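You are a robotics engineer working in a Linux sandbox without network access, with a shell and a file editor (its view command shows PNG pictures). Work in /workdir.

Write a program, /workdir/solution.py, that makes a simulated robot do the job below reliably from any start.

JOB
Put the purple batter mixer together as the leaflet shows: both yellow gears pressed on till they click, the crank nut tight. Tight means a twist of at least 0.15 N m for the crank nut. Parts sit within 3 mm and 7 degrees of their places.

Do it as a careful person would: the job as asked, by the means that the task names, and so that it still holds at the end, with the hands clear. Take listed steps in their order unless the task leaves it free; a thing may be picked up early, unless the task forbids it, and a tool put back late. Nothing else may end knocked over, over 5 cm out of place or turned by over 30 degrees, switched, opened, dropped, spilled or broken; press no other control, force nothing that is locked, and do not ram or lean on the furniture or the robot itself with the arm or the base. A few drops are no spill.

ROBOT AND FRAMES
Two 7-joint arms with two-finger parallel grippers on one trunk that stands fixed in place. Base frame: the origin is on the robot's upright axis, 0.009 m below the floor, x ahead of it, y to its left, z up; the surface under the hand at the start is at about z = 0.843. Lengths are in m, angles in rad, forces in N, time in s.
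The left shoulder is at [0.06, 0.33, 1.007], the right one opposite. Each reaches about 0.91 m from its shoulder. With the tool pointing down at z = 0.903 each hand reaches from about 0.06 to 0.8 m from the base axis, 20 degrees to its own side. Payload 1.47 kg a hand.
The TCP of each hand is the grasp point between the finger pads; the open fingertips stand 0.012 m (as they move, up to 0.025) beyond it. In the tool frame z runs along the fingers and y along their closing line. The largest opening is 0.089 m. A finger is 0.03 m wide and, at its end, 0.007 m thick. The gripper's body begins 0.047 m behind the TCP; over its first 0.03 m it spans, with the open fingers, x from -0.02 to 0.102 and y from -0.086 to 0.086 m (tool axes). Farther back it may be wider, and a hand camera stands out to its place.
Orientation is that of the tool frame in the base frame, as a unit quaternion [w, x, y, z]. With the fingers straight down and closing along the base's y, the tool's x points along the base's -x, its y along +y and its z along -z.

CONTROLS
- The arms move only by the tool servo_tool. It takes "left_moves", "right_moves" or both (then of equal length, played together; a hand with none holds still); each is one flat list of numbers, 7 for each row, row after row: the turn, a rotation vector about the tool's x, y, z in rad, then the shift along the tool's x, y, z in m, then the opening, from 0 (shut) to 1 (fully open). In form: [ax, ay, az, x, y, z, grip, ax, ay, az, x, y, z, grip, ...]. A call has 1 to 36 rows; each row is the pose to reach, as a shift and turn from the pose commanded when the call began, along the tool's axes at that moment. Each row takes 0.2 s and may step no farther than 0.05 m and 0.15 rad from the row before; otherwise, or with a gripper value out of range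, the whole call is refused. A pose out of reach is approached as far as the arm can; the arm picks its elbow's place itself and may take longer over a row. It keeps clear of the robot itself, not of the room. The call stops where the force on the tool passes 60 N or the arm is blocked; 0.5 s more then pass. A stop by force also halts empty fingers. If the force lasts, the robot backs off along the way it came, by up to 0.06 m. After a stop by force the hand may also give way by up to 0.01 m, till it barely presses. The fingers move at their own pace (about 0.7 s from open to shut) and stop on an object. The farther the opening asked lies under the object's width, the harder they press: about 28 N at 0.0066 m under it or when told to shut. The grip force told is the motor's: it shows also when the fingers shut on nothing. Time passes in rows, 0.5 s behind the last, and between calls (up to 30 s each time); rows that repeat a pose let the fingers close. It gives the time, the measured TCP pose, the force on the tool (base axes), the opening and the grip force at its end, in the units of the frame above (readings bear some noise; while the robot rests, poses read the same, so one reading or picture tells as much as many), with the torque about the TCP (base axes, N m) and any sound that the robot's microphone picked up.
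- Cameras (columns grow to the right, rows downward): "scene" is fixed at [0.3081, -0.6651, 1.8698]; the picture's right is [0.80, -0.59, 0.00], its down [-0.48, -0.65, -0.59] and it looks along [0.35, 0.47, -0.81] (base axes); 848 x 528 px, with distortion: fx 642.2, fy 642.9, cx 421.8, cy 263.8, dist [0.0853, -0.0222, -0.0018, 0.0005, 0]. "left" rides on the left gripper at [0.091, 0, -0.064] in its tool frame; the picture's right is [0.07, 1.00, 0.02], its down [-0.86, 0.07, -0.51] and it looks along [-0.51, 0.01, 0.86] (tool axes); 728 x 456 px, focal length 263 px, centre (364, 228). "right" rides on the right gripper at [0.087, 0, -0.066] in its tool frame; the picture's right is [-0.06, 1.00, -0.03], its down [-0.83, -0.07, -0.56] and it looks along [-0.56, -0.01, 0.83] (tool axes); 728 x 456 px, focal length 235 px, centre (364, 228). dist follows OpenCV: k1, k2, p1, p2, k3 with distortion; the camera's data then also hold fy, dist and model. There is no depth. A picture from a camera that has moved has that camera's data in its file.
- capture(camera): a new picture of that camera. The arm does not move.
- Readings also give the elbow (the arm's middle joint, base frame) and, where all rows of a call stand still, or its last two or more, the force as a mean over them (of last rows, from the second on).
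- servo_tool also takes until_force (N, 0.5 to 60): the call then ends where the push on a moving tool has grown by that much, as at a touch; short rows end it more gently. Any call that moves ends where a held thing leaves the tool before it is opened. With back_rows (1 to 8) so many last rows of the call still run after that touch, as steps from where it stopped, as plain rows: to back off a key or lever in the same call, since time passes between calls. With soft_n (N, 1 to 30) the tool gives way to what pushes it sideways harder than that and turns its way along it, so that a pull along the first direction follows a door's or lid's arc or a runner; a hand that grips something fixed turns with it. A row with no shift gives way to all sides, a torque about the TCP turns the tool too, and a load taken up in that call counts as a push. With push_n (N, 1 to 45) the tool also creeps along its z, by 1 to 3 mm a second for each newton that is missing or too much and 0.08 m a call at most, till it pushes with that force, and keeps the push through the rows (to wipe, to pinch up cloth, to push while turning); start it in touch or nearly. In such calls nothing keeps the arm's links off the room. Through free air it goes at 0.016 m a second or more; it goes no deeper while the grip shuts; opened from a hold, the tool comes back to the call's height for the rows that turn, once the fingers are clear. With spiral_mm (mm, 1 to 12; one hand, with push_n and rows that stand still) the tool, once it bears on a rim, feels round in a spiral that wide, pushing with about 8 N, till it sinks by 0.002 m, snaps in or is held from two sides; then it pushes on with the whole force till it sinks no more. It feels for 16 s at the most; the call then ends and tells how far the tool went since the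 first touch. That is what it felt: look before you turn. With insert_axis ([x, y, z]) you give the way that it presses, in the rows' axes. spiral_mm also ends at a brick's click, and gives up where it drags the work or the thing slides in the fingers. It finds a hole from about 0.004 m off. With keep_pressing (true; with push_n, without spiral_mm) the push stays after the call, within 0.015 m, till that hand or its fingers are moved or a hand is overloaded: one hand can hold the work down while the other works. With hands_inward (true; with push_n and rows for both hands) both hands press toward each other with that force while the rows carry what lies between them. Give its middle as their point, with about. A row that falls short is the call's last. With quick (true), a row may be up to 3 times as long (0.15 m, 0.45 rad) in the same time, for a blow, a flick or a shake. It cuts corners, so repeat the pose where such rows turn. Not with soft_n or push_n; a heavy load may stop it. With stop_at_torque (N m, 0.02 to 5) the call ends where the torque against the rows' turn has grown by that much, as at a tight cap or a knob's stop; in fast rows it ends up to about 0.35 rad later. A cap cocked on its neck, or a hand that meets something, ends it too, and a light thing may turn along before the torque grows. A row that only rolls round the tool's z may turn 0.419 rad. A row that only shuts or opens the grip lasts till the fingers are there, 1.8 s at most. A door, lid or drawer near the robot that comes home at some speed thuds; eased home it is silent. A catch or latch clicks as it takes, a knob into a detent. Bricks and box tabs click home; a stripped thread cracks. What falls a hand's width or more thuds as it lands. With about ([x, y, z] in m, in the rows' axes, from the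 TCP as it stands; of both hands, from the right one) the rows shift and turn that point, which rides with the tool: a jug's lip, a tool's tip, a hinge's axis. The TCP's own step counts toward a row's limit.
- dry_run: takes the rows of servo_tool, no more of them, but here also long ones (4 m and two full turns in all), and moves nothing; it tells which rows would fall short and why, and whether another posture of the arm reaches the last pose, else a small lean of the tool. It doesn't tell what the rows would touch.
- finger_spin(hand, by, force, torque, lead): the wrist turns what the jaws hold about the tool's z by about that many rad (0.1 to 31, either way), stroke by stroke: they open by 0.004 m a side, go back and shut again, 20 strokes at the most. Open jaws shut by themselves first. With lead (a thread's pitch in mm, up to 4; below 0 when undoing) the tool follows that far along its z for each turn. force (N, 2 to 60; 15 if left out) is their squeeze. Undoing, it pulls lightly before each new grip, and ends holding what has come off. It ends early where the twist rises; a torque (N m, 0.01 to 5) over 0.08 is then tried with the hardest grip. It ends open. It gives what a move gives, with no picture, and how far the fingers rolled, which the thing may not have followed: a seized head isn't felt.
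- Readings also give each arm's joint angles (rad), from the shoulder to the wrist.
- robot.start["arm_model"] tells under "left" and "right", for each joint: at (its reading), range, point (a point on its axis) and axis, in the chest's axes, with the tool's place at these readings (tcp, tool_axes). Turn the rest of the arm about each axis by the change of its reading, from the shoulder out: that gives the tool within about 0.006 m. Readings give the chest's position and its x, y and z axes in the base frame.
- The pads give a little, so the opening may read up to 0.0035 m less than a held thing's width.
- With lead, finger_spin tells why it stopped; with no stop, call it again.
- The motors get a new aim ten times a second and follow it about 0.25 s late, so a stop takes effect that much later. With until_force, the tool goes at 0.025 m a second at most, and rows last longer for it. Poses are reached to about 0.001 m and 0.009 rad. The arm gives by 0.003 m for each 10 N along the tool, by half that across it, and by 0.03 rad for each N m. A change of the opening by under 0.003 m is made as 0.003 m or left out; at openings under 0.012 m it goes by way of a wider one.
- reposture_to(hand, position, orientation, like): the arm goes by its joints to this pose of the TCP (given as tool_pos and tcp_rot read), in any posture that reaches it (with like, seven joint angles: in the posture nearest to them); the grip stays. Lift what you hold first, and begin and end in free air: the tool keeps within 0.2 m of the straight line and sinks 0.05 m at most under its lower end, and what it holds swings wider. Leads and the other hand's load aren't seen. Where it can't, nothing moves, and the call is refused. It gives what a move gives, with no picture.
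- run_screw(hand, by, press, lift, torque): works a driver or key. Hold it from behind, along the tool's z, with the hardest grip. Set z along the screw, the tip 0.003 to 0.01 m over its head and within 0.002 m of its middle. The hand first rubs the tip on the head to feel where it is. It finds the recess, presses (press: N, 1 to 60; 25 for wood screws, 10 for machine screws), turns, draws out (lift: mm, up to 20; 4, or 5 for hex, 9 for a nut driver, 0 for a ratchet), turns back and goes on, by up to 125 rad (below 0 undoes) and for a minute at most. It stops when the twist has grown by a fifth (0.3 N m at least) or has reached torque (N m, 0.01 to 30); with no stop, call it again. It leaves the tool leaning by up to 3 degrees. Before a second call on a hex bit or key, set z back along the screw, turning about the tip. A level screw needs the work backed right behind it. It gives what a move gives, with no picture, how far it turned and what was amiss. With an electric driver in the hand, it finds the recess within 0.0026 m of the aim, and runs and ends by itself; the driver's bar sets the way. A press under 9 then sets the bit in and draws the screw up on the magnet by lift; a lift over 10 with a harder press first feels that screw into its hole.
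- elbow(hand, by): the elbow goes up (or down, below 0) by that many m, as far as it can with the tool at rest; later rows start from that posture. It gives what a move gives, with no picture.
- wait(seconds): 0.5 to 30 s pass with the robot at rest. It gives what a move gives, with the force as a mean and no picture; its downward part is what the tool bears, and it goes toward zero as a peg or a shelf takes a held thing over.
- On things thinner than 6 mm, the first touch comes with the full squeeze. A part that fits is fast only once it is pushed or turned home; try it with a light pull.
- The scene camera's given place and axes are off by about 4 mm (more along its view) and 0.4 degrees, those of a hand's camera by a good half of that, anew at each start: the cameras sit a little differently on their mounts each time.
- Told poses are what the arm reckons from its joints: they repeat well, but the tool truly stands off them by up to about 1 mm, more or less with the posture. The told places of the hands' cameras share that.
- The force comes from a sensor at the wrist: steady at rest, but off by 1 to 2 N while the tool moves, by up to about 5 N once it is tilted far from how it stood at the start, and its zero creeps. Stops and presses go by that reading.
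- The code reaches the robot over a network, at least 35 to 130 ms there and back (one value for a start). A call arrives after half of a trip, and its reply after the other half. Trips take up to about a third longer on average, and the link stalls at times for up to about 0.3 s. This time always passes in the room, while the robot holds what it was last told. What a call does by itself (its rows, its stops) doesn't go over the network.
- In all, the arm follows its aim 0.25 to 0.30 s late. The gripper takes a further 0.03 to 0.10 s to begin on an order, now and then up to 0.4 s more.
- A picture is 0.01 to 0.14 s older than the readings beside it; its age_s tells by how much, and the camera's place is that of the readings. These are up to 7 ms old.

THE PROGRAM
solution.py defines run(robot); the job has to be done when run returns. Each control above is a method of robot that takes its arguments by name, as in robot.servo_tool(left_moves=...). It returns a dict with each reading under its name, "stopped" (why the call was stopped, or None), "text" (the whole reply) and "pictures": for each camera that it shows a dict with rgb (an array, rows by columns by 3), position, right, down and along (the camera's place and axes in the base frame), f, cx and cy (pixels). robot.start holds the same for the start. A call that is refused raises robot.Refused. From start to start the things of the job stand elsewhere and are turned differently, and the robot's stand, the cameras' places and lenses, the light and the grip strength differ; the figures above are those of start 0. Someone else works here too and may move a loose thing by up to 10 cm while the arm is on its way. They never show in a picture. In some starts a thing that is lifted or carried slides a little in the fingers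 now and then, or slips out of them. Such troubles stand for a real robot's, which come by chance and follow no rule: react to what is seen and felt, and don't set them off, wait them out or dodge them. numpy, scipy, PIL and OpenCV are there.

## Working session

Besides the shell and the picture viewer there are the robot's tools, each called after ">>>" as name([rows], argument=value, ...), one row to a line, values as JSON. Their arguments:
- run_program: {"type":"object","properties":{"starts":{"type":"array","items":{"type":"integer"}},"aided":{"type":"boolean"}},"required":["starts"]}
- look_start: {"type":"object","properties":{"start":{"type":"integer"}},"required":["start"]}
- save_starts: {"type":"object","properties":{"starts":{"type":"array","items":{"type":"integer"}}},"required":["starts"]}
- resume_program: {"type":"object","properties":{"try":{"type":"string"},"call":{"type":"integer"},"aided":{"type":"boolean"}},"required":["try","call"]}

Start 0 reads:
t: 0.0
left_tool_pos: [0.3659, 0.1395, 1.1426]
left_tcp_rot: [0.0, 0.0, 1.0, 0.0]
left_ft_force: [0.0, 0.0, 0.0]
left_wrist_torque: [0.0, 0.0, 0.0]
left_grip_width: 0.0888
left_gripper_force: 0.0
left_joint angles: [0.949, -0.386, -0.295, 1.897, -0.11, 1.614, -2.471]
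left_elbow: [0.0359, 0.3911, 1.2969]
right_tool_pos: [0.3704, -0.1268, 1.1126]
right_tcp_rot: [0.0, 0.0, 1.0, 0.0]
right_ft_force: [0.0, 0.0, 0.0]
right_wrist_torque: [0.0, 0.0, 0.0]
right_grip_width: 0.0888
right_gripper_force: 0.0
right_joint angles: [1.086, -0.386, -0.393, 1.97, -0.145, 1.531, -2.419]
right_elbow: [0.0469, -0.3971, 1.297]
chest position: [0.0, 0.0002, 1.0069]
chest axes: [[1.0, -0.0005, 0.0], [0.0005, 1.0, 0.0], [0.0, 0.0, 1.0]]
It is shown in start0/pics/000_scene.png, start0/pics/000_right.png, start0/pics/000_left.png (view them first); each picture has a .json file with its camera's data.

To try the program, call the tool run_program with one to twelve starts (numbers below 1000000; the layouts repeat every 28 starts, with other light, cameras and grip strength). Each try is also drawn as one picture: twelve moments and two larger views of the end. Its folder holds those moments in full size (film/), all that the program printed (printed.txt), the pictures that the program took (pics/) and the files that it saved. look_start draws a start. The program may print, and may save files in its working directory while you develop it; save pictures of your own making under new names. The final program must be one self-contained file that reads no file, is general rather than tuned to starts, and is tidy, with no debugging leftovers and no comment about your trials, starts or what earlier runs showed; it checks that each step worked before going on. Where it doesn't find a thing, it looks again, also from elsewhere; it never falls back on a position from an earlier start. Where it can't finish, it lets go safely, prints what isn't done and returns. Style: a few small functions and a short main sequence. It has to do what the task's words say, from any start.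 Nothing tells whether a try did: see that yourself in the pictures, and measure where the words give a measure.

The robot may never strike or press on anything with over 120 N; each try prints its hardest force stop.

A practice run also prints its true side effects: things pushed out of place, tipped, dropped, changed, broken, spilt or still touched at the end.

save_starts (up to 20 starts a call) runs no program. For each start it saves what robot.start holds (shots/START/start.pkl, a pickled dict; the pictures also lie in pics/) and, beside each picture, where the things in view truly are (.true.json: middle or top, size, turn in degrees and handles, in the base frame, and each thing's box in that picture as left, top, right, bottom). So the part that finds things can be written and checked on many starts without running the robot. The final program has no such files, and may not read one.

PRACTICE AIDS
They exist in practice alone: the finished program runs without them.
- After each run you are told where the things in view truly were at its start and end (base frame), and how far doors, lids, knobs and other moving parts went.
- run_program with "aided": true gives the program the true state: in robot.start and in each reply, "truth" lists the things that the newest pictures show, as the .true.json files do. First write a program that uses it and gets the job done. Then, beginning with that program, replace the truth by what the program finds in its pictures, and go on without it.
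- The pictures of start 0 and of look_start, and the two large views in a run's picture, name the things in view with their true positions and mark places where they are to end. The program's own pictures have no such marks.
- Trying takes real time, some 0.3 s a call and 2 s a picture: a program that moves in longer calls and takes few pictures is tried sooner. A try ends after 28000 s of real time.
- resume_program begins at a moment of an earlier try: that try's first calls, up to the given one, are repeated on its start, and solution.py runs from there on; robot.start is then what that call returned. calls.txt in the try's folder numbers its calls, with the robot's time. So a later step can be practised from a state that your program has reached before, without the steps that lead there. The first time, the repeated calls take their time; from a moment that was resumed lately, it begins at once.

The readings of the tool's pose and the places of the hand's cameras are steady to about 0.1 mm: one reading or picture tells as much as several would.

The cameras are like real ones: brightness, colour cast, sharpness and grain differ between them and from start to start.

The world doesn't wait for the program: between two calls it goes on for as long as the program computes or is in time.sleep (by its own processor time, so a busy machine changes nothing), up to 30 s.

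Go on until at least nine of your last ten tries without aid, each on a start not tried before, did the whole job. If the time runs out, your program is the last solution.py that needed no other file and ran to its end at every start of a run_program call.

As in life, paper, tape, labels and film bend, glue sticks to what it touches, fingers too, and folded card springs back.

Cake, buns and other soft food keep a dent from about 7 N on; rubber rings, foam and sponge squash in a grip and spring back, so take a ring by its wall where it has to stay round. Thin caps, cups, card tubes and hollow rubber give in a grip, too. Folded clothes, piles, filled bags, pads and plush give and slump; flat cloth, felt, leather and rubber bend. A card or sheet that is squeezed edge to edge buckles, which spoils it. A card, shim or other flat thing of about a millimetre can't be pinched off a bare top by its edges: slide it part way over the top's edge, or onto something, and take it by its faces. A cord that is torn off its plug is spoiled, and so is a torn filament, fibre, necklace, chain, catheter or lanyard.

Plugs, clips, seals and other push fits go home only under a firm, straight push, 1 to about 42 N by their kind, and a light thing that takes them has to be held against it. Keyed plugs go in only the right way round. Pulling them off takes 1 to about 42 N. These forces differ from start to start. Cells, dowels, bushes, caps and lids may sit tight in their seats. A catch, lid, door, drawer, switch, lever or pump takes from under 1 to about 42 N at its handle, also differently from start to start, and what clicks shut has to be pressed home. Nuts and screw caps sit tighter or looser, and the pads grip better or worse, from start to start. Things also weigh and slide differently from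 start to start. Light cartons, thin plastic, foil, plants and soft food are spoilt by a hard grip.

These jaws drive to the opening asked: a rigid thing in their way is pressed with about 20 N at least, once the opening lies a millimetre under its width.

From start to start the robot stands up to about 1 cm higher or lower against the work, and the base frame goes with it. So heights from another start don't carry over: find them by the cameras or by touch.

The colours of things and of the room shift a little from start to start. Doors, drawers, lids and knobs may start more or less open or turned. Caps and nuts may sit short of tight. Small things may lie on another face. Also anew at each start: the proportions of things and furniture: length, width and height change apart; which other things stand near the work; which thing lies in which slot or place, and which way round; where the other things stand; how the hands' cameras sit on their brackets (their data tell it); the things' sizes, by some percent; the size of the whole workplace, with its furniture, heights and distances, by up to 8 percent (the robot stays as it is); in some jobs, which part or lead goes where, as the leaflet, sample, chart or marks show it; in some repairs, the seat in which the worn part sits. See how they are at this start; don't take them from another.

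```bash
cd /workdir && ls -laR . | head -50 && cat start0/pics/*.json && nproc && python3 -c "import cv2, scipy, numpy; print(cv2.__version__, scipy.__version__, numpy.__version__)"
```

```text
.:
total 16
drwxr-xr-x  4 agent agent 4096 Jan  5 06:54 .
drwxr-xr-x 22 root  root  4096 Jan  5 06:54 ..
drwxr-xr-x  2 agent agent 4096 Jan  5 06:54 pics
drwxr-xr-x  3 agent agent 4096 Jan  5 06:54 start0

./pics:
total 8
drwxr-xr-x 2 agent agent 4096 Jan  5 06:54 .
drwxr-xr-x 4 agent agent 4096 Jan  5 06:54 ..

./start0:
total 12
drwxr-xr-x 3 agent agent 4096 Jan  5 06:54 .
drwxr-xr-x 4 agent agent 4096 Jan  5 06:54 ..
drwxr-xr-x 2 agent agent 4096 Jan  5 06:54 pics

./start0/pics:
total 1360
drwxr-xr-x 2 agent agent   4096 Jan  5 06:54 .
drwxr-xr-x 3 agent agent   4096 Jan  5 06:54 ..
-rw-r--r-- 1 agent agent    198 Jan  1  1970 000_left.json
-rw-r--r-- 1 agent agent 330026 Jan  1  1970 000_left.png
-rw-r--r-- 1 agent agent    200 Jan  1  1970 000_right.json
-rw-r--r-- 1 agent agent 444228 Jan  1  1970 000_right.png
-rw-r--r-- 1 agent agent    277 Jan  1  1970 000_scene.json
-rw-r--r-- 1 agent agent 591829 Jan  1  1970 000_scene.png
{"position": [0.2744, 0.1392, 1.207], "right": [-0.0643, 0.9976, -0.0254], "down": [0.8592, 0.0682, 0.5071], "along": [0.5076, 0.0108, -0.8615], "f": 262.8, "cx": 364.0, "cy": 228.0, "age_s": 0.052}{"position": [0.2831, -0.1275, 1.1787], "right": [0.0596, 0.9978, 0.0287], "down": [0.8287, -0.0655, 0.5559], "along": [0.5566, -0.0094, -0.8307], "f": 235.3, "cx": 364.0, "cy": 228.0, "age_s": 0.047}{"position": [0.3081, -0.6651, 1.8698], "right": [0.8047, -0.5937, 0.0], "down": [-0.4814, -0.6524, -0.5854], "along": [0.3475, 0.471, -0.8108], "f": 642.2, "cx": 421.8, "cy": 263.8, "fy": 642.9, "dist": [0.0853, -0.0222, -0.0018, 0.0005, 0], "model": "radial",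 "age_s": 0.109}2
4.12.0 1.16.1 2.3.5
```

View /workdir/start0/pics/000_scene.png

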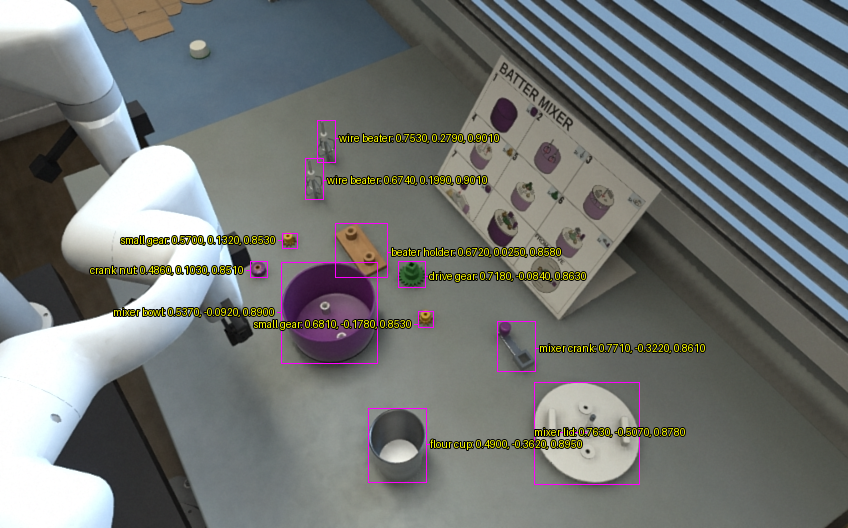

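View /workdir/start0/pics/000_right.png

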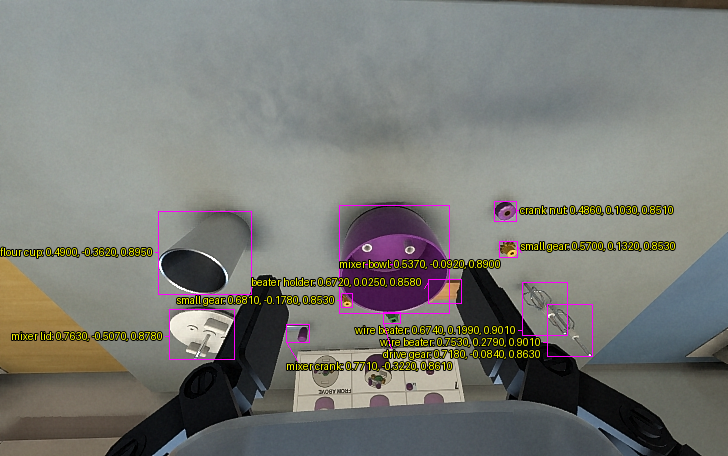

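View /workdir/start0/pics/000_left.png

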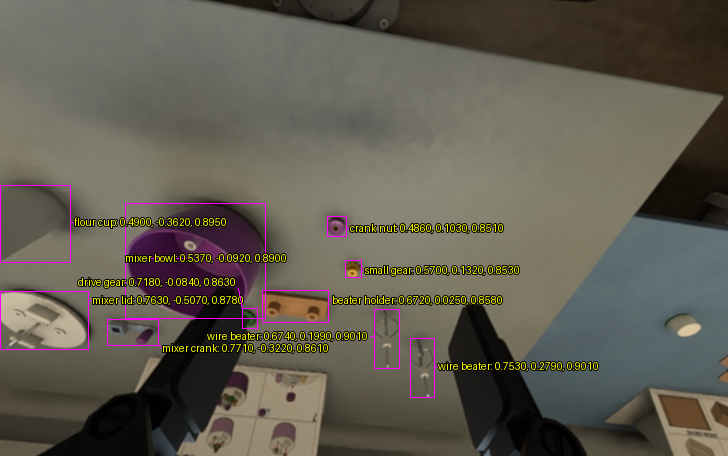

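>>> save_starts(starts=[0,1,2,3,4,5,6,7,8,9,10,11,12,13,14,15,16,17,18,19])

```text
shots/0: start.pkl, pics/000_scene.true.json, pics/000_right.true.json, pics/000_left.true.json
shots/1: start.pkl, pics/000_scene.true.json, pics/000_right.true.json, pics/000_left.true.json
shots/2: start.pkl, 
shots/3: start.pkl, pics/000_scene.true.json, pics/000_right.true.json, pics/000_left.true.json
shots/4: start.pkl, pics/000_scene.true.json, pics/000_right.true.json, pics/000_left.true.json
shots/5: start.pkl, pics/000_scene.true.json, pics/000_right.true.json, pics/000_left.true.json
shots/6: start.pkl, pics/000_scene.true.json, pics/000_right.true.json, pics/000_left.true.json
shots/7: start.pkl, 
shots/8: start.pkl, pics/000_scene.true.json, pics/000_right.true.json, pics/000_left.true.json
shots/9: start.pkl, pics/000_scene.true.json, pics/000_right.true.json, pics/000_left.true.json
shots/10: start.pkl, pics/000_scene.true.json, pics/000_right.true.json, pics/000_left.true.json
shots/11: start.pkl, pics/000_scene.true.json, pics/000_right.true.json, pics/000_left.true.json
shots/12: start.pkl, pics/000_scene.true.json, pics/000_right.true.json, pics/000_left.true.json
shots/13: start.pkl, pics/000_scene.true.json, pics/000_right.true.json, pics/000_left.true.json
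shots/14: start.pkl, pics/000_scene.true.json, pics/000_right.true.json, pics/000_left.true.json
shots/15: start.pkl, pics/000_scene.true.json, pics/000_right.true.json, pics/000_left.true.json
shots/16: start.pkl, pics/000_scene.true.json, pics/000_right.true.json, pics/000_left.true.json
shots/17: start.pkl, pics/000_scene.true.json, pics/000_right.true.json, pics/000_left.true.json
shots/18: start.pkl, pics/000_scene.true.json, pics/000_right.true.json, pics/000_left.true.json
shots/19: start.pkl, pics/000_scene.true.json, pics/000_right.true.json, pics/000_left.true.json
```

```bash
cd /workdir && ls -R shots/0 shots/2 shots/7; cat shots/0/pics/000_scene.true.json; python3 -c "
import pickle
d=pickle.load(open('shots/0/start.pkl','rb'))
for k,v in d.items():
    if k=='pictures':
        for c,p in v.items(): print(c,{a:(b if a!='rgb' else b.shape) for a,b in p.items()})
    else: print(k,repr(v))
"
```

```text
shots/0:
pics
start.pkl

shots/0/pics:
000_left.json
000_left.png
000_left.true.json
000_right.json
000_right.png
000_right.true.json
000_scene.json
000_scene.png
000_scene.true.json

shots/2:
pics
start.pkl

shots/2/pics:
000_left.json
000_left.png
000_right.json
000_right.png
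000_scene.json
000_scene.png

shots/7:
pics
start.pkl

shots/7/pics:
000_left.json
000_left.png
000_right.json
000_right.png
000_scene.json
000_scene.png
{"time_s": 0.0, "things": [{"name": "mixer bowl", "centre": [0.537, -0.092, 0.89], "size": [0.161, 0.161, 0.094], "yaw": -98.0, "tilt": 0, "foot_top_z": [0.843, 0.937], "box": [281, 262, 377, 363]}, {"name": "wire beater", "centre": [0.753, 0.279, 0.901], "size": [0.037, 0.037, 0.117], "yaw": -132.0, "tilt": 0, "foot_top_z": [0.843, 0.96], "box": [317, 120, 335, 162]}, {"name": "wire beater", "centre": [0.674, 0.199, 0.901], "size": [0.037, 0.037, 0.117], "yaw": -123.0, "tilt": 0, "foot_top_z": [0.843, 0.96], "box": [305, 158, 323, 199]}, {"name": "mixer lid", "centre": [0.763, -0.507, 0.878], "size": [0.166, 0.167, 0.069], "yaw": 47.0, "tilt": 0, "foot_top_z": [0.843, 0.912], "box": [534, 382, 639, 484]}, {"name": "drive gear", "centre": [0.718, -0.084, 0.863], "size": [0.053, 0.053, 0.04], "yaw": 23.0, "tilt": 0, "foot_top_z": [0.843, 0.883], "box": [398, 261, 425, 287]}, {"name": "mixer crank", "centre": [0.771, -0.322, 0.861], "size": [0.086, 0.027, 0.036], "yaw": 83.0, "tilt": 0, "foot_top_z": [0.843, 0.879], "box": [497, 321, 535, 371]}, {"name": "small gear", "centre": [0.57, 0.132, 0.853], "size": [0.028, 0.029, 0.02], "yaw": -53.0, "tilt": 0, "foot_top_z": [0.843, 0.863], "box": [282, 233, 297, 248]}, {"name": "small gear", "centre": [0.681, -0.178, 0.853], "size": [0.028, 0.029, 0.02], "yaw": 22.0, "tilt": 0, "foot_top_z": [0.843, 0.863], "box": [418, 311, 433, 327]}, {"name": "crank nut", "centre": [0.486, 0.103, 0.851], "size": [0.028, 0.028, 0.016], "yaw": -93.0, "tilt": 0, "foot_top_z": [0.843, 0.859], "box": [250, 261, 267, 277]}, {"name": "flour cup", "centre": [0.49, -0.362, 0.895], "size": [0.085, 0.083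, 0.104], "yaw": -137.0, "tilt": 0, "foot_top_z": [0.843, 0.947], "box": [368, 408, 426, 482]}, {"name": "beater holder", "centre": [0.672, 0.025, 0.858], "size": [0.124, 0.052, 0.03], "yaw": -95.0, "tilt": 0, "foot_top_z": [0.843, 0.873], "box": [335, 223, 387, 277]}]}stopped None
text 't: 0.0\nleft_tool_pos: [0.3659, 0.1395, 1.1426]\nleft_tcp_rot: [0.0, 0.0, 1.0, 0.0]\nleft_ft_force: [0.0, 0.0, 0.0]\nleft_wrist_torque: [0.0, 0.0, 0.0]\nleft_grip_width: 0.0888\nleft_gripper_force: 0.0\nleft_joint angles: [0.949, -0.386, -0.295, 1.897, -0.11, 1.614, -2.471]\nleft_elbow: [0.0359, 0.3911, 1.2969]\nright_tool_pos: [0.3704, -0.1268, 1.1126]\nright_tcp_rot: [0.0, 0.0, 1.0, 0.0]\nright_ft_force: [0.0, 0.0, 0.0]\nright_wrist_torque: [0.0, 0.0, 0.0]\nright_grip_width: 0.0888\nright_gripper_force: 0.0\nright_joint angles: [1.086, -0.386, -0.393, 1.97, -0.145, 1.531, -2.419]\nright_elbow: [0.0469, -0.3971, 1.297]\nchest position: [0.0, 0.0002, 1.0069]\nchest axes: [[1.0, -0.0005, 0.0], [0.0005, 1.0, 0.0], [0.0, 0.0, 1.0]]'
t 0.0
left_tool_pos [0.3659, 0.1395, 1.1426]
left_tcp_rot [0.0, 0.0, 1.0, 0.0]
left_ft_force [0.0, 0.0, 0.0]
left_wrist_torque [0.0, 0.0, 0.0]
left_grip_width 0.0888
left_gripper_force 0.0
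left_joint angles [0.949, -0.386, -0.295, 1.897, -0.11, 1.614, -2.471]
left_elbow [0.0359, 0.3911, 1.2969]
right_tool_pos [0.3704, -0.1268, 1.1126]
right_tcp_rot [0.0, 0.0, 1.0, 0.0]
right_ft_force [0.0, 0.0, 0.0]
right_wrist_torque [0.0, 0.0, 0.0]
right_grip_width 0.0888
right_gripper_force 0.0
right_joint angles [1.086, -0.386, -0.393, 1.97, -0.145, 1.531, -2.419]
right_elbow [0.0469, -0.3971, 1.297]
chest position [0.0, 0.0002, 1.0069]
chest axes [[1.0, -0.0005, 0.0], [0.0005, 1.0, 0.0], [0.0, 0.0, 1.0]]
scene {'position': array([ 0.3081, -0.6651,  1.8698]), 'right': array([ 0.8047, -0.5937,  0.    ]), 'down': array([-0.4814, -0.6524, -0.5854]), 'along': array([ 0.3475,  0.471 , -0.8108]), 'f': 642.2, 'cx': 421.8, 'cy': 263.8, 'fy': 642.9, 'dist': array([ 0.0853, -0.0222, -0.0018,  0.0005,  0.    ]), 'model': 'radial', 'age_s': 0.109, 'rgb': (528, 848, 3)}
right {'position': array([ 0.2831, -0.1275,  1.1787]), 'right': array([0.0596, 0.9978, 0.0287]), 'down': array([ 0.8287, -0.0655,  0.5559]), 'along': array([ 0.5566, -0.0094, -0.8307]), 'f': 235.3, 'cx': 364.0, 'cy': 228.0, 'age_s': 0.047, 'rgb': (456, 728, 3)}
left {'position': array([0.2744, 0.1392, 1.207 ]), 'right': array([-0.0643,  0.9976, -0.0254]), 'down': array([0.8592, 0.0682, 0.5071]), 'along': array([ 0.5076,  0.0108, -0.8615]), 'f': 262.8, 'cx': 364.0, 'cy': 228.0, 'age_s': 0.052, 'rgb': (456, 728, 3)}
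arm_model {'left': {'at': [0.95016, -0.38572, -0.29531, 1.89717, -0.11048, 1.61495, -2.47139], 'range': [[-3.05433, 3.05433], [-2.02458, 2.05949], [-3.05433, 3.05433], [-0.05236, 3.15905], [-3.05433, 3.05433], [-1.65806, 3.10669], [-3.05433, 3.05433]], 'point': [[0.06, 0.33, 0.0], [0.06, 0.33, 0.0], [-0.0041, 0.4197, 0.2715], [0.0354, 0.3907, 0.2904], [0.3061, 0.1868, 0.3824], [0.3061, 0.1868, 0.3824], [0.3657, 0.1397, 0.2853]], 'axis': [[0.0, 0.0, -1.0], [0.8135, 0.5816, 0.0], [0.2188, -0.3061, -0.9265], [0.6215, 0.7757, -0.1095], [-0.7827, 0.6209, -0.0439], [0.6214, 0.7835, 0.0007], [-0.0003, -0.0007, 1.0]], 'slides': [False, False, False, False, False, False, False], 'tcp': [0.3657, 0.1398, 0.1356], 'tool_axes': [[-1.0, 0.0003, -0.0003], [0.0003, 1.0, 0.0007], [0.0003, 0.0007, -1.0]]}, 'right': {'at': [1.08507, -0.38589, -0.39357, 1.97065, -0.14556, 1.52996, -2.41815], 'range': [[-3.05433, 3.05433], [-2.02458, 2.05949], [-3.05433, 3.05433], [-0.05236, 3.15905], [-3.05433, 3.05433], [-1.65806, 3.10669], [-3.05433, 3.05433]], 'point': [[0.06, -0.33, 0.0], [0.06, -0.33, 0.0], [0.0085, -0.4275, 0.2715], [0.0473, -0.3972, 0.2897], [0.3135, -0.1769, 0.3525], [0.3135, -0.1769, 0.3525], [0.3705, -0.1266, 0.2555]], 'axis': [[0.0, 0.0, 1.0], [-0.8843, 0.4669, 0.0], [-0.1757, -0.3328, 0.9265], [-0.6509, 0.7454, 0.1443], [0.7487, 0.6616, -0.0404], [-0.6622, 0.7493, -0.0006], [0.0007, -0.0002, -1.0]], 'slides': [False, False, False, False, False, False, False], 'tcp': [0.3706, -0.1267, 0.1057], 'tool_axes': [[-1.0, -0.0004, -0.0007], [-0.0004, 1.0, -0.0002], [0.0007, -0.0002, -1.0]]}}
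```

```bash
cd /workdir && mkdir -p tmp && python3 -c "
import pickle,cv2,numpy as np
ims=[]
for s in range(20):
    d=pickle.load(open(f'shots/{s}/start.pkl','rb'))
    im=d['pictures']['scene']['rgb'][:,:,::-1].copy()
    cv2.putText(im,str(s),(10,30),0,1,(0,0,255),2)
    ims.append(im)
    print(s,im.shape,d['pictures']['scene']['position'],d['pictures']['scene']['f'],d['pictures']['left']['f'],d['pictures']['right']['f'], [k for k in d['pictures']['left']])
for k in range(5):
    a=ims[4*k:4*k+4]
    cv2.imwrite(f'tmp/m{k}.png',np.vstack([np.hstack(a[:2]),np.hstack(a[2:])]))
im=ims[0]
cv2.imwrite('tmp/leaf.png',cv2.resize(im[40:330,420:680],None,fx=4,fy=4,interpolation=cv2.INTER_CUBIC))
"
```

```text
0 (528, 848, 3) [ 0.3081 -0.6651  1.8698] 642.2 262.8 235.3 ['position', 'right', 'down', 'along', 'f', 'cx', 'cy', 'age_s', 'rgb']
1 (528, 848, 3) [0.3404 0.432  1.6876] 666.7 270.6 233.1 ['position', 'right', 'down', 'along', 'f', 'cx', 'cy', 'age_s', 'rgb']
2 (528, 848, 3) [ 0.3481 -0.7885  1.3521] 596.8 246.7 267.9 ['position', 'right', 'down', 'along', 'f', 'cx', 'cy', 'age_s', 'rgb']
3 (528, 848, 3) [ 0.291  -0.7617  1.2945] 703.9 228.5 259.0 ['position', 'right', 'down', 'along', 'f', 'cx', 'cy', 'age_s', 'rgb']
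4 (528, 848, 3) [ 0.1363 -0.2241  1.6724] 602.1 272.5 228.2 ['position', 'right', 'down', 'along', 'f', 'cx', 'cy', 'age_s', 'rgb']
5 (528, 848, 3) [ 0.2333 -0.5688  1.5898] 646.1 264.1 230.7 ['position', 'right', 'down', 'along', 'f', 'cx', 'cy', 'age_s', 'rgb']
6 (528, 848, 3) [ 0.1831 -0.6869  1.3223] 604.0 262.6 258.0 ['position', 'right', 'down', 'along', 'f', 'cx', 'cy', 'age_s', 'rgb']
7 (528, 848, 3) [ 0.3231 -1.1976  1.5148] 710.9 224.8 254.5 ['position', 'right', 'down', 'along', 'f', 'cx', 'cy', 'age_s', 'rgb']
8 (528, 848, 3) [0.3922 0.7221 1.4514] 525.5 263.7 266.7 ['position', 'right', 'down', 'along', 'f', 'cx', 'cy', 'age_s', 'rgb']
9 (528, 848, 3) [ 0.4213 -0.6988  1.618 ] 525.7 256.9 261.1 ['position', 'right', 'down', 'along', 'f', 'cx', 'cy', 'age_s', 'rgb']
10 (528, 848, 3) [ 0.4491 -0.4838  1.6439] 703.4 249.6 261.4 ['position', 'right', 'down', 'along', 'f', 'cx', 'cy', 'age_s', 'rgb']
11 (528, 848, 3) [ 0.2436 -0.775   1.5064] 642.8 265.3 228.4 ['position', 'right', 'down', 'along', 'f', 'cx', 'cy', 'age_s', 'rgb']
12 (528, 848, 3) [ 0.1543 -0.7243  1.5095] 703.9 242.2 250.1 ['position', 'right', 'down', 'along', 'f', 'cx', 'cy', 'age_s', 'rgb']
13 (528, 848, 3) [0.357  0.8533 1.4371] 658.8 259.7 240.9 ['position', 'right', 'down', 'along', 'f', 'cx', 'cy', 'age_s', 'rgb']
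14 (528, 848, 3) [ 0.2804 -0.7825  1.3985] 710.9 249.4 250.4 ['position', 'right', 'down', 'along', 'f', 'cx', 'cy', 'age_s', 'rgb']
15 (528, 848, 3) [ 0.1705 -0.743   1.6256] 687.1 260.9 272.8 ['position', 'right', 'down', 'along', 'f', 'cx', 'cy', 'age_s', 'rgb']
16 (528, 848, 3) [-0.0658  0.6554  1.3837] 703.9 274.8 257.0 ['position', 'right', 'down', 'along', 'f', 'cx', 'cy', 'age_s', 'rgb']
17 (528, 848, 3) [ 0.0334 -1.1034  1.6359] 718.0 221.9 247.7 ['position', 'right', 'down', 'along', 'f', 'cx', 'cy', 'age_s', 'rgb']
18 (528, 848, 3) [0.1399 0.6846 1.6075] 703.9 259.7 229.7 ['position', 'right', 'down', 'along', 'f', 'cx', 'cy', 'age_s', 'rgb']
19 (528, 848, 3) [0.3057 0.6757 1.3762] 575.1 249.2 251.5 ['position', 'right', 'down', 'along', 'f', 'cx', 'cy', 'age_s', 'rgb']
```

View /workdir/tmp/m0.png

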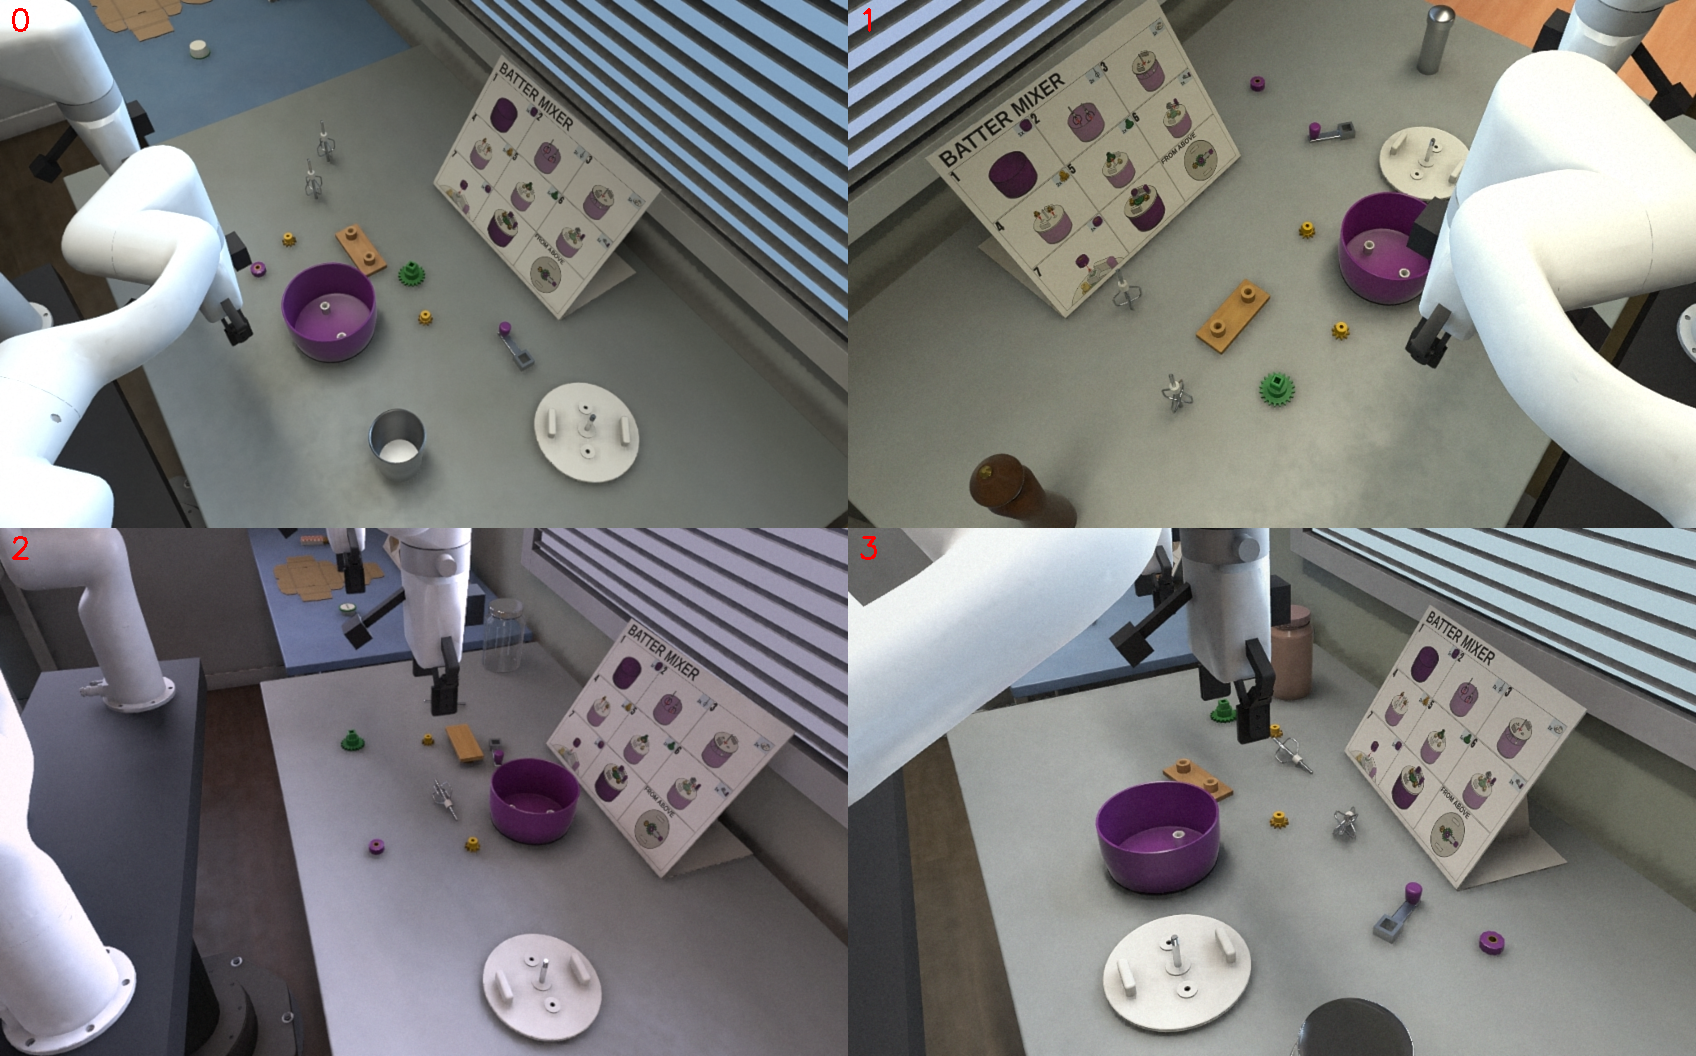

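View /workdir/tmp/leaf.png

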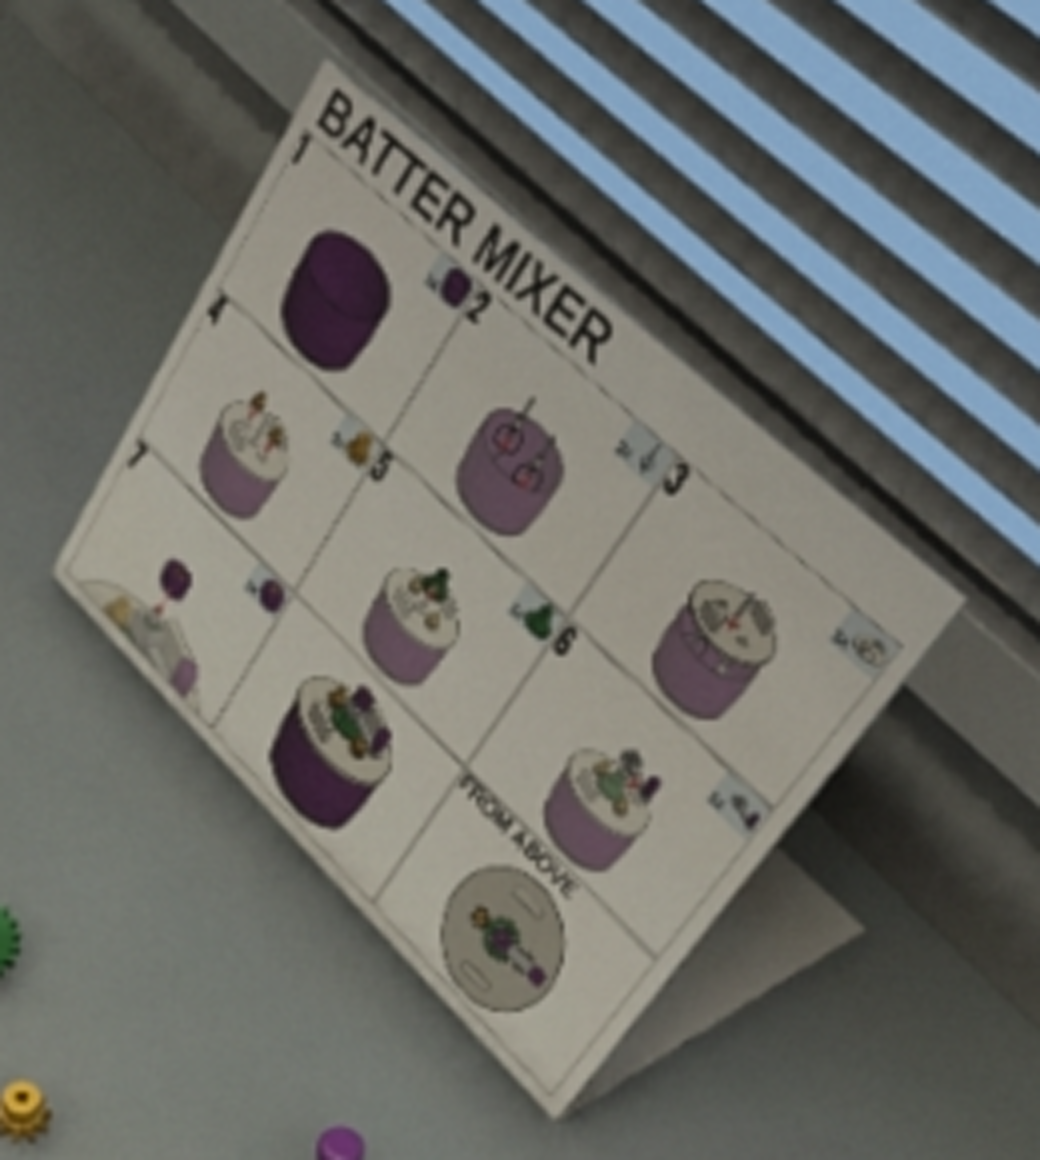

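View /workdir/tmp/m1.png

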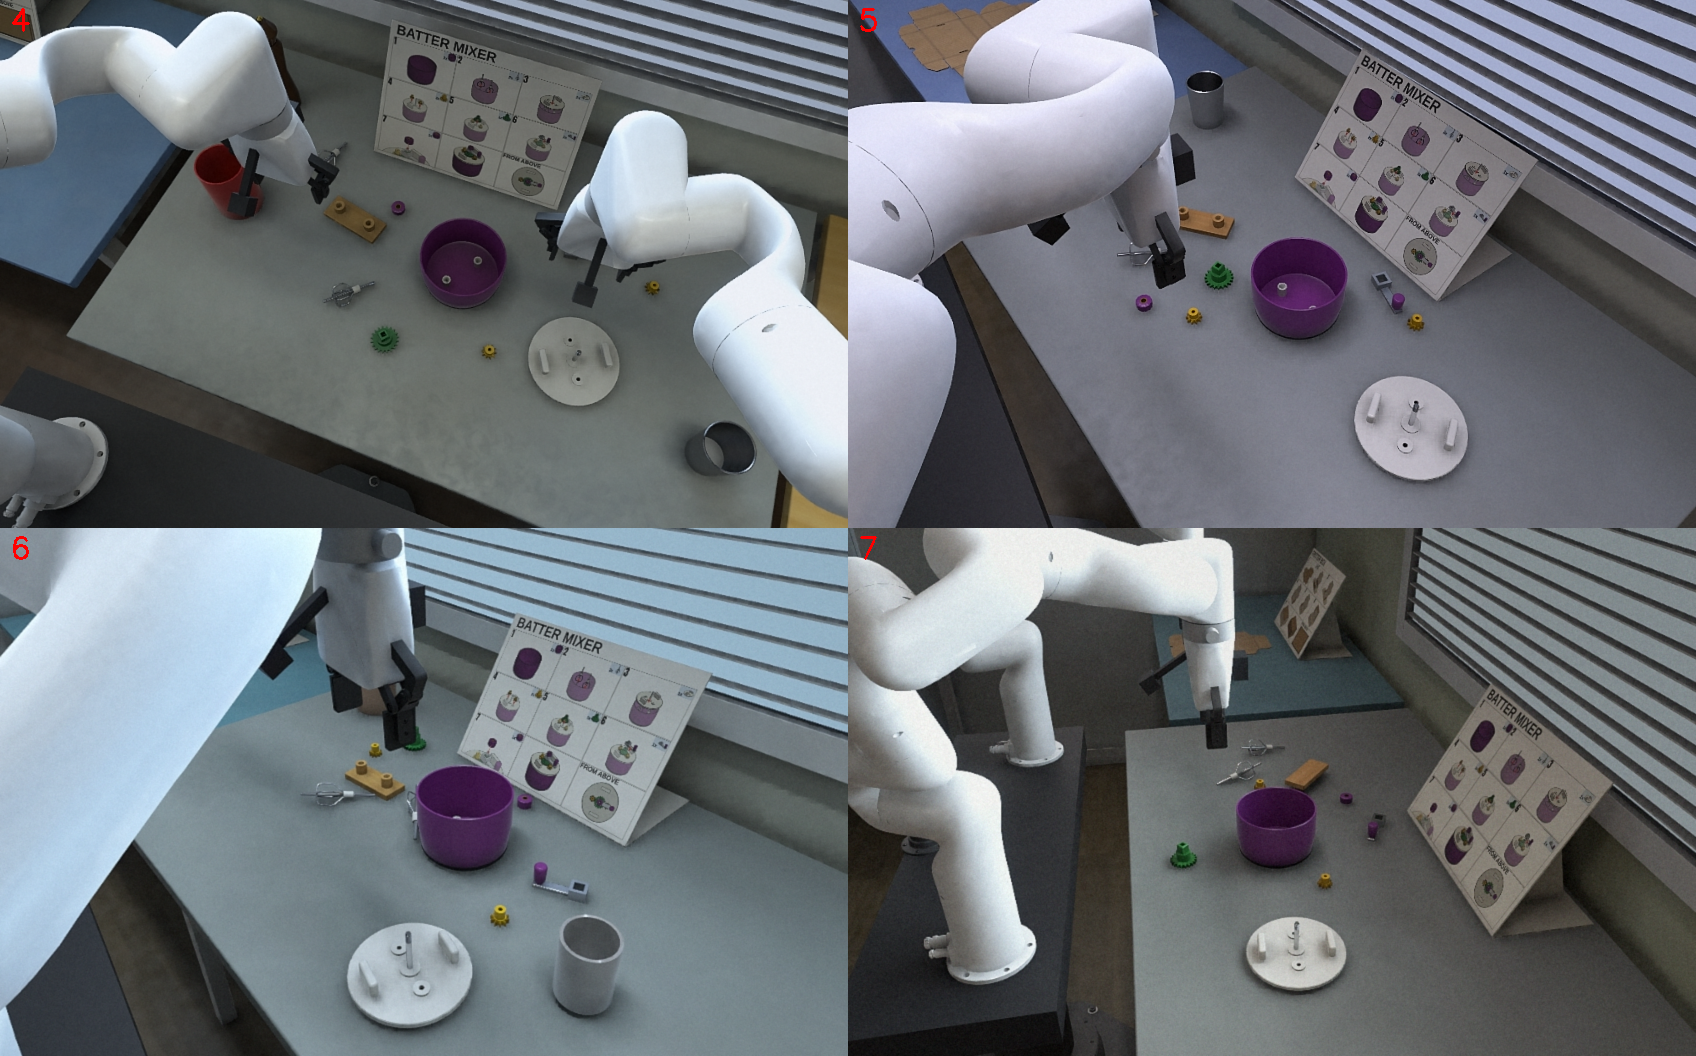

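View /workdir/tmp/m2.png

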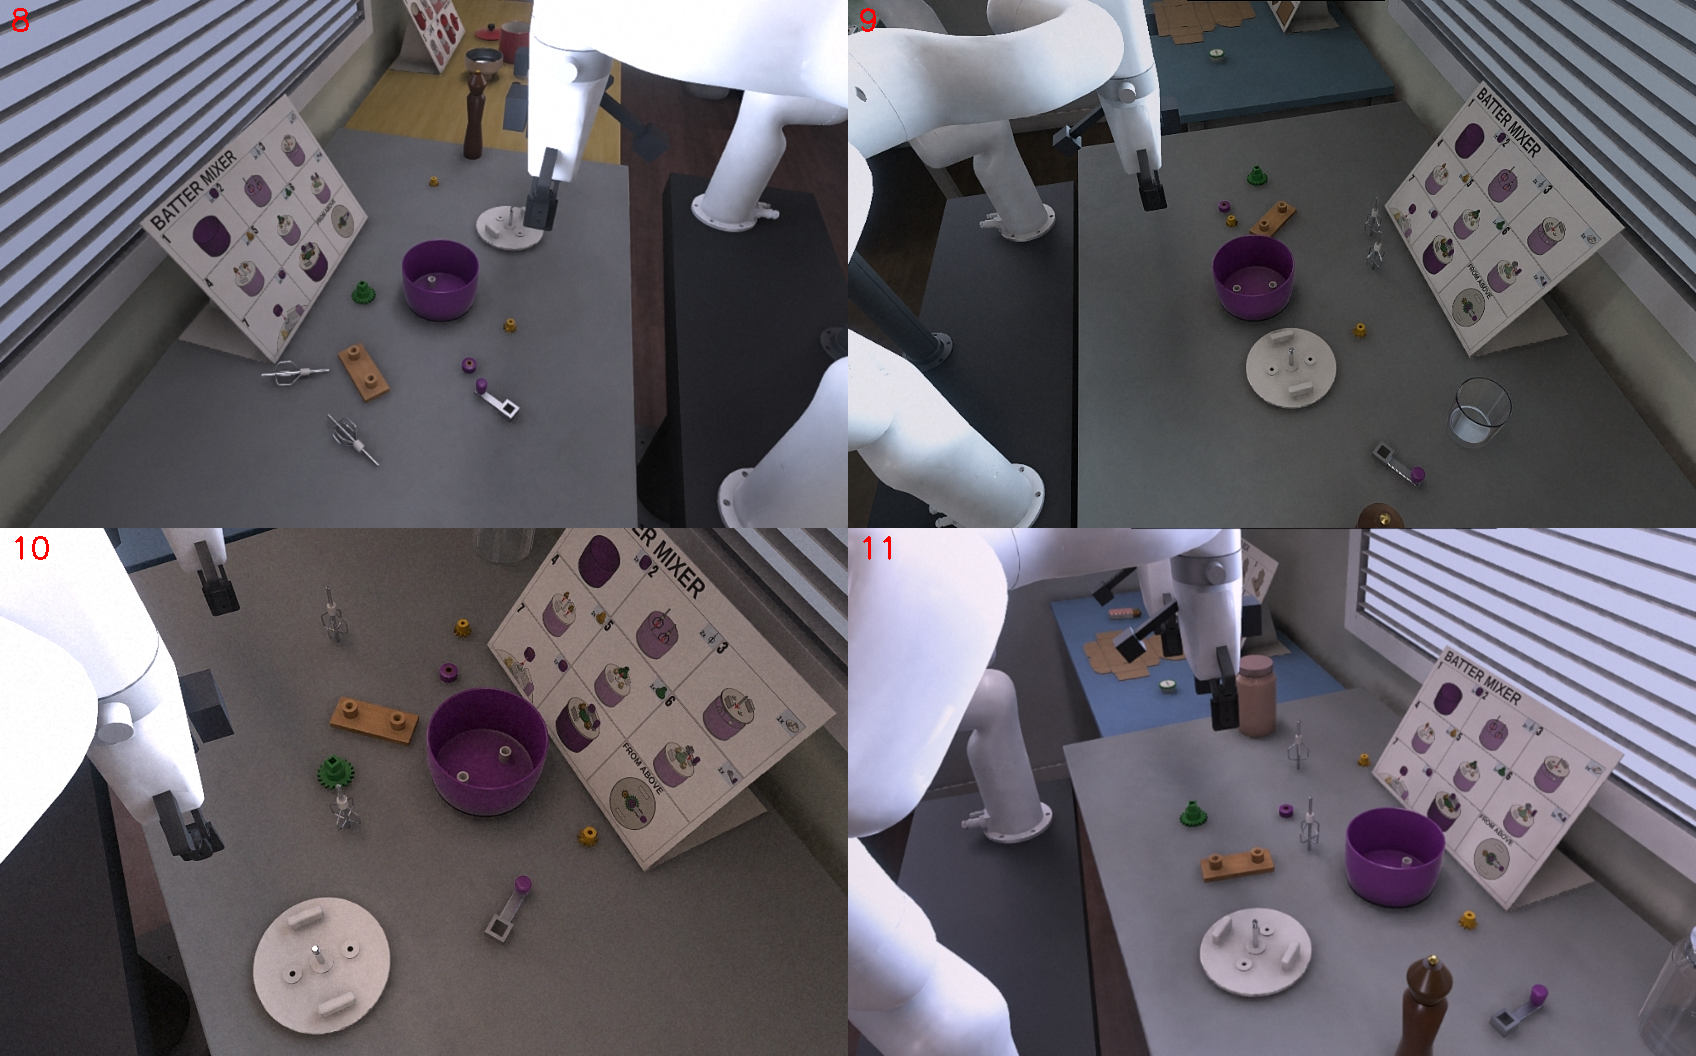

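>>> save_starts(starts=[20,21,22,23,24,25,26,27,28,29,30,31,35,56,58,63])

```text
shots/20: start.pkl, pics/000_scene.true.json, pics/000_right.true.json, pics/000_left.true.json
shots/21: start.pkl, pics/000_scene.true.json, pics/000_right.true.json, pics/000_left.true.json
shots/22: start.pkl, pics/000_scene.true.json, pics/000_right.true.json, pics/000_left.true.json
shots/23: start.pkl, pics/000_scene.true.json, pics/000_right.true.json, pics/000_left.true.json
shots/24: start.pkl, pics/000_scene.true.json, pics/000_right.true.json, pics/000_left.true.json
shots/25: start.pkl, pics/000_scene.true.json, pics/000_right.true.json, pics/000_left.true.json
shots/26: start.pkl, pics/000_scene.true.json, pics/000_right.true.json, pics/000_left.true.json
shots/27: start.pkl, pics/000_scene.true.json, pics/000_right.true.json, pics/000_left.true.json
shots/28: start.pkl, pics/000_scene.true.json, pics/000_right.true.json, pics/000_left.true.json
shots/29: start.pkl, pics/000_scene.true.json, pics/000_right.true.json, pics/000_left.true.json
shots/30: start.pkl, 
shots/31: start.pkl, pics/000_scene.true.json, pics/000_right.true.json, pics/000_left.true.json
shots/35: start.pkl, pics/000_scene.true.json, pics/000_right.true.json, pics/000_left.true.json
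shots/56: start.pkl, pics/000_scene.true.json, pics/000_right.true.json, pics/000_left.true.json
shots/58: start.pkl, 
shots/63: start.pkl, 
```

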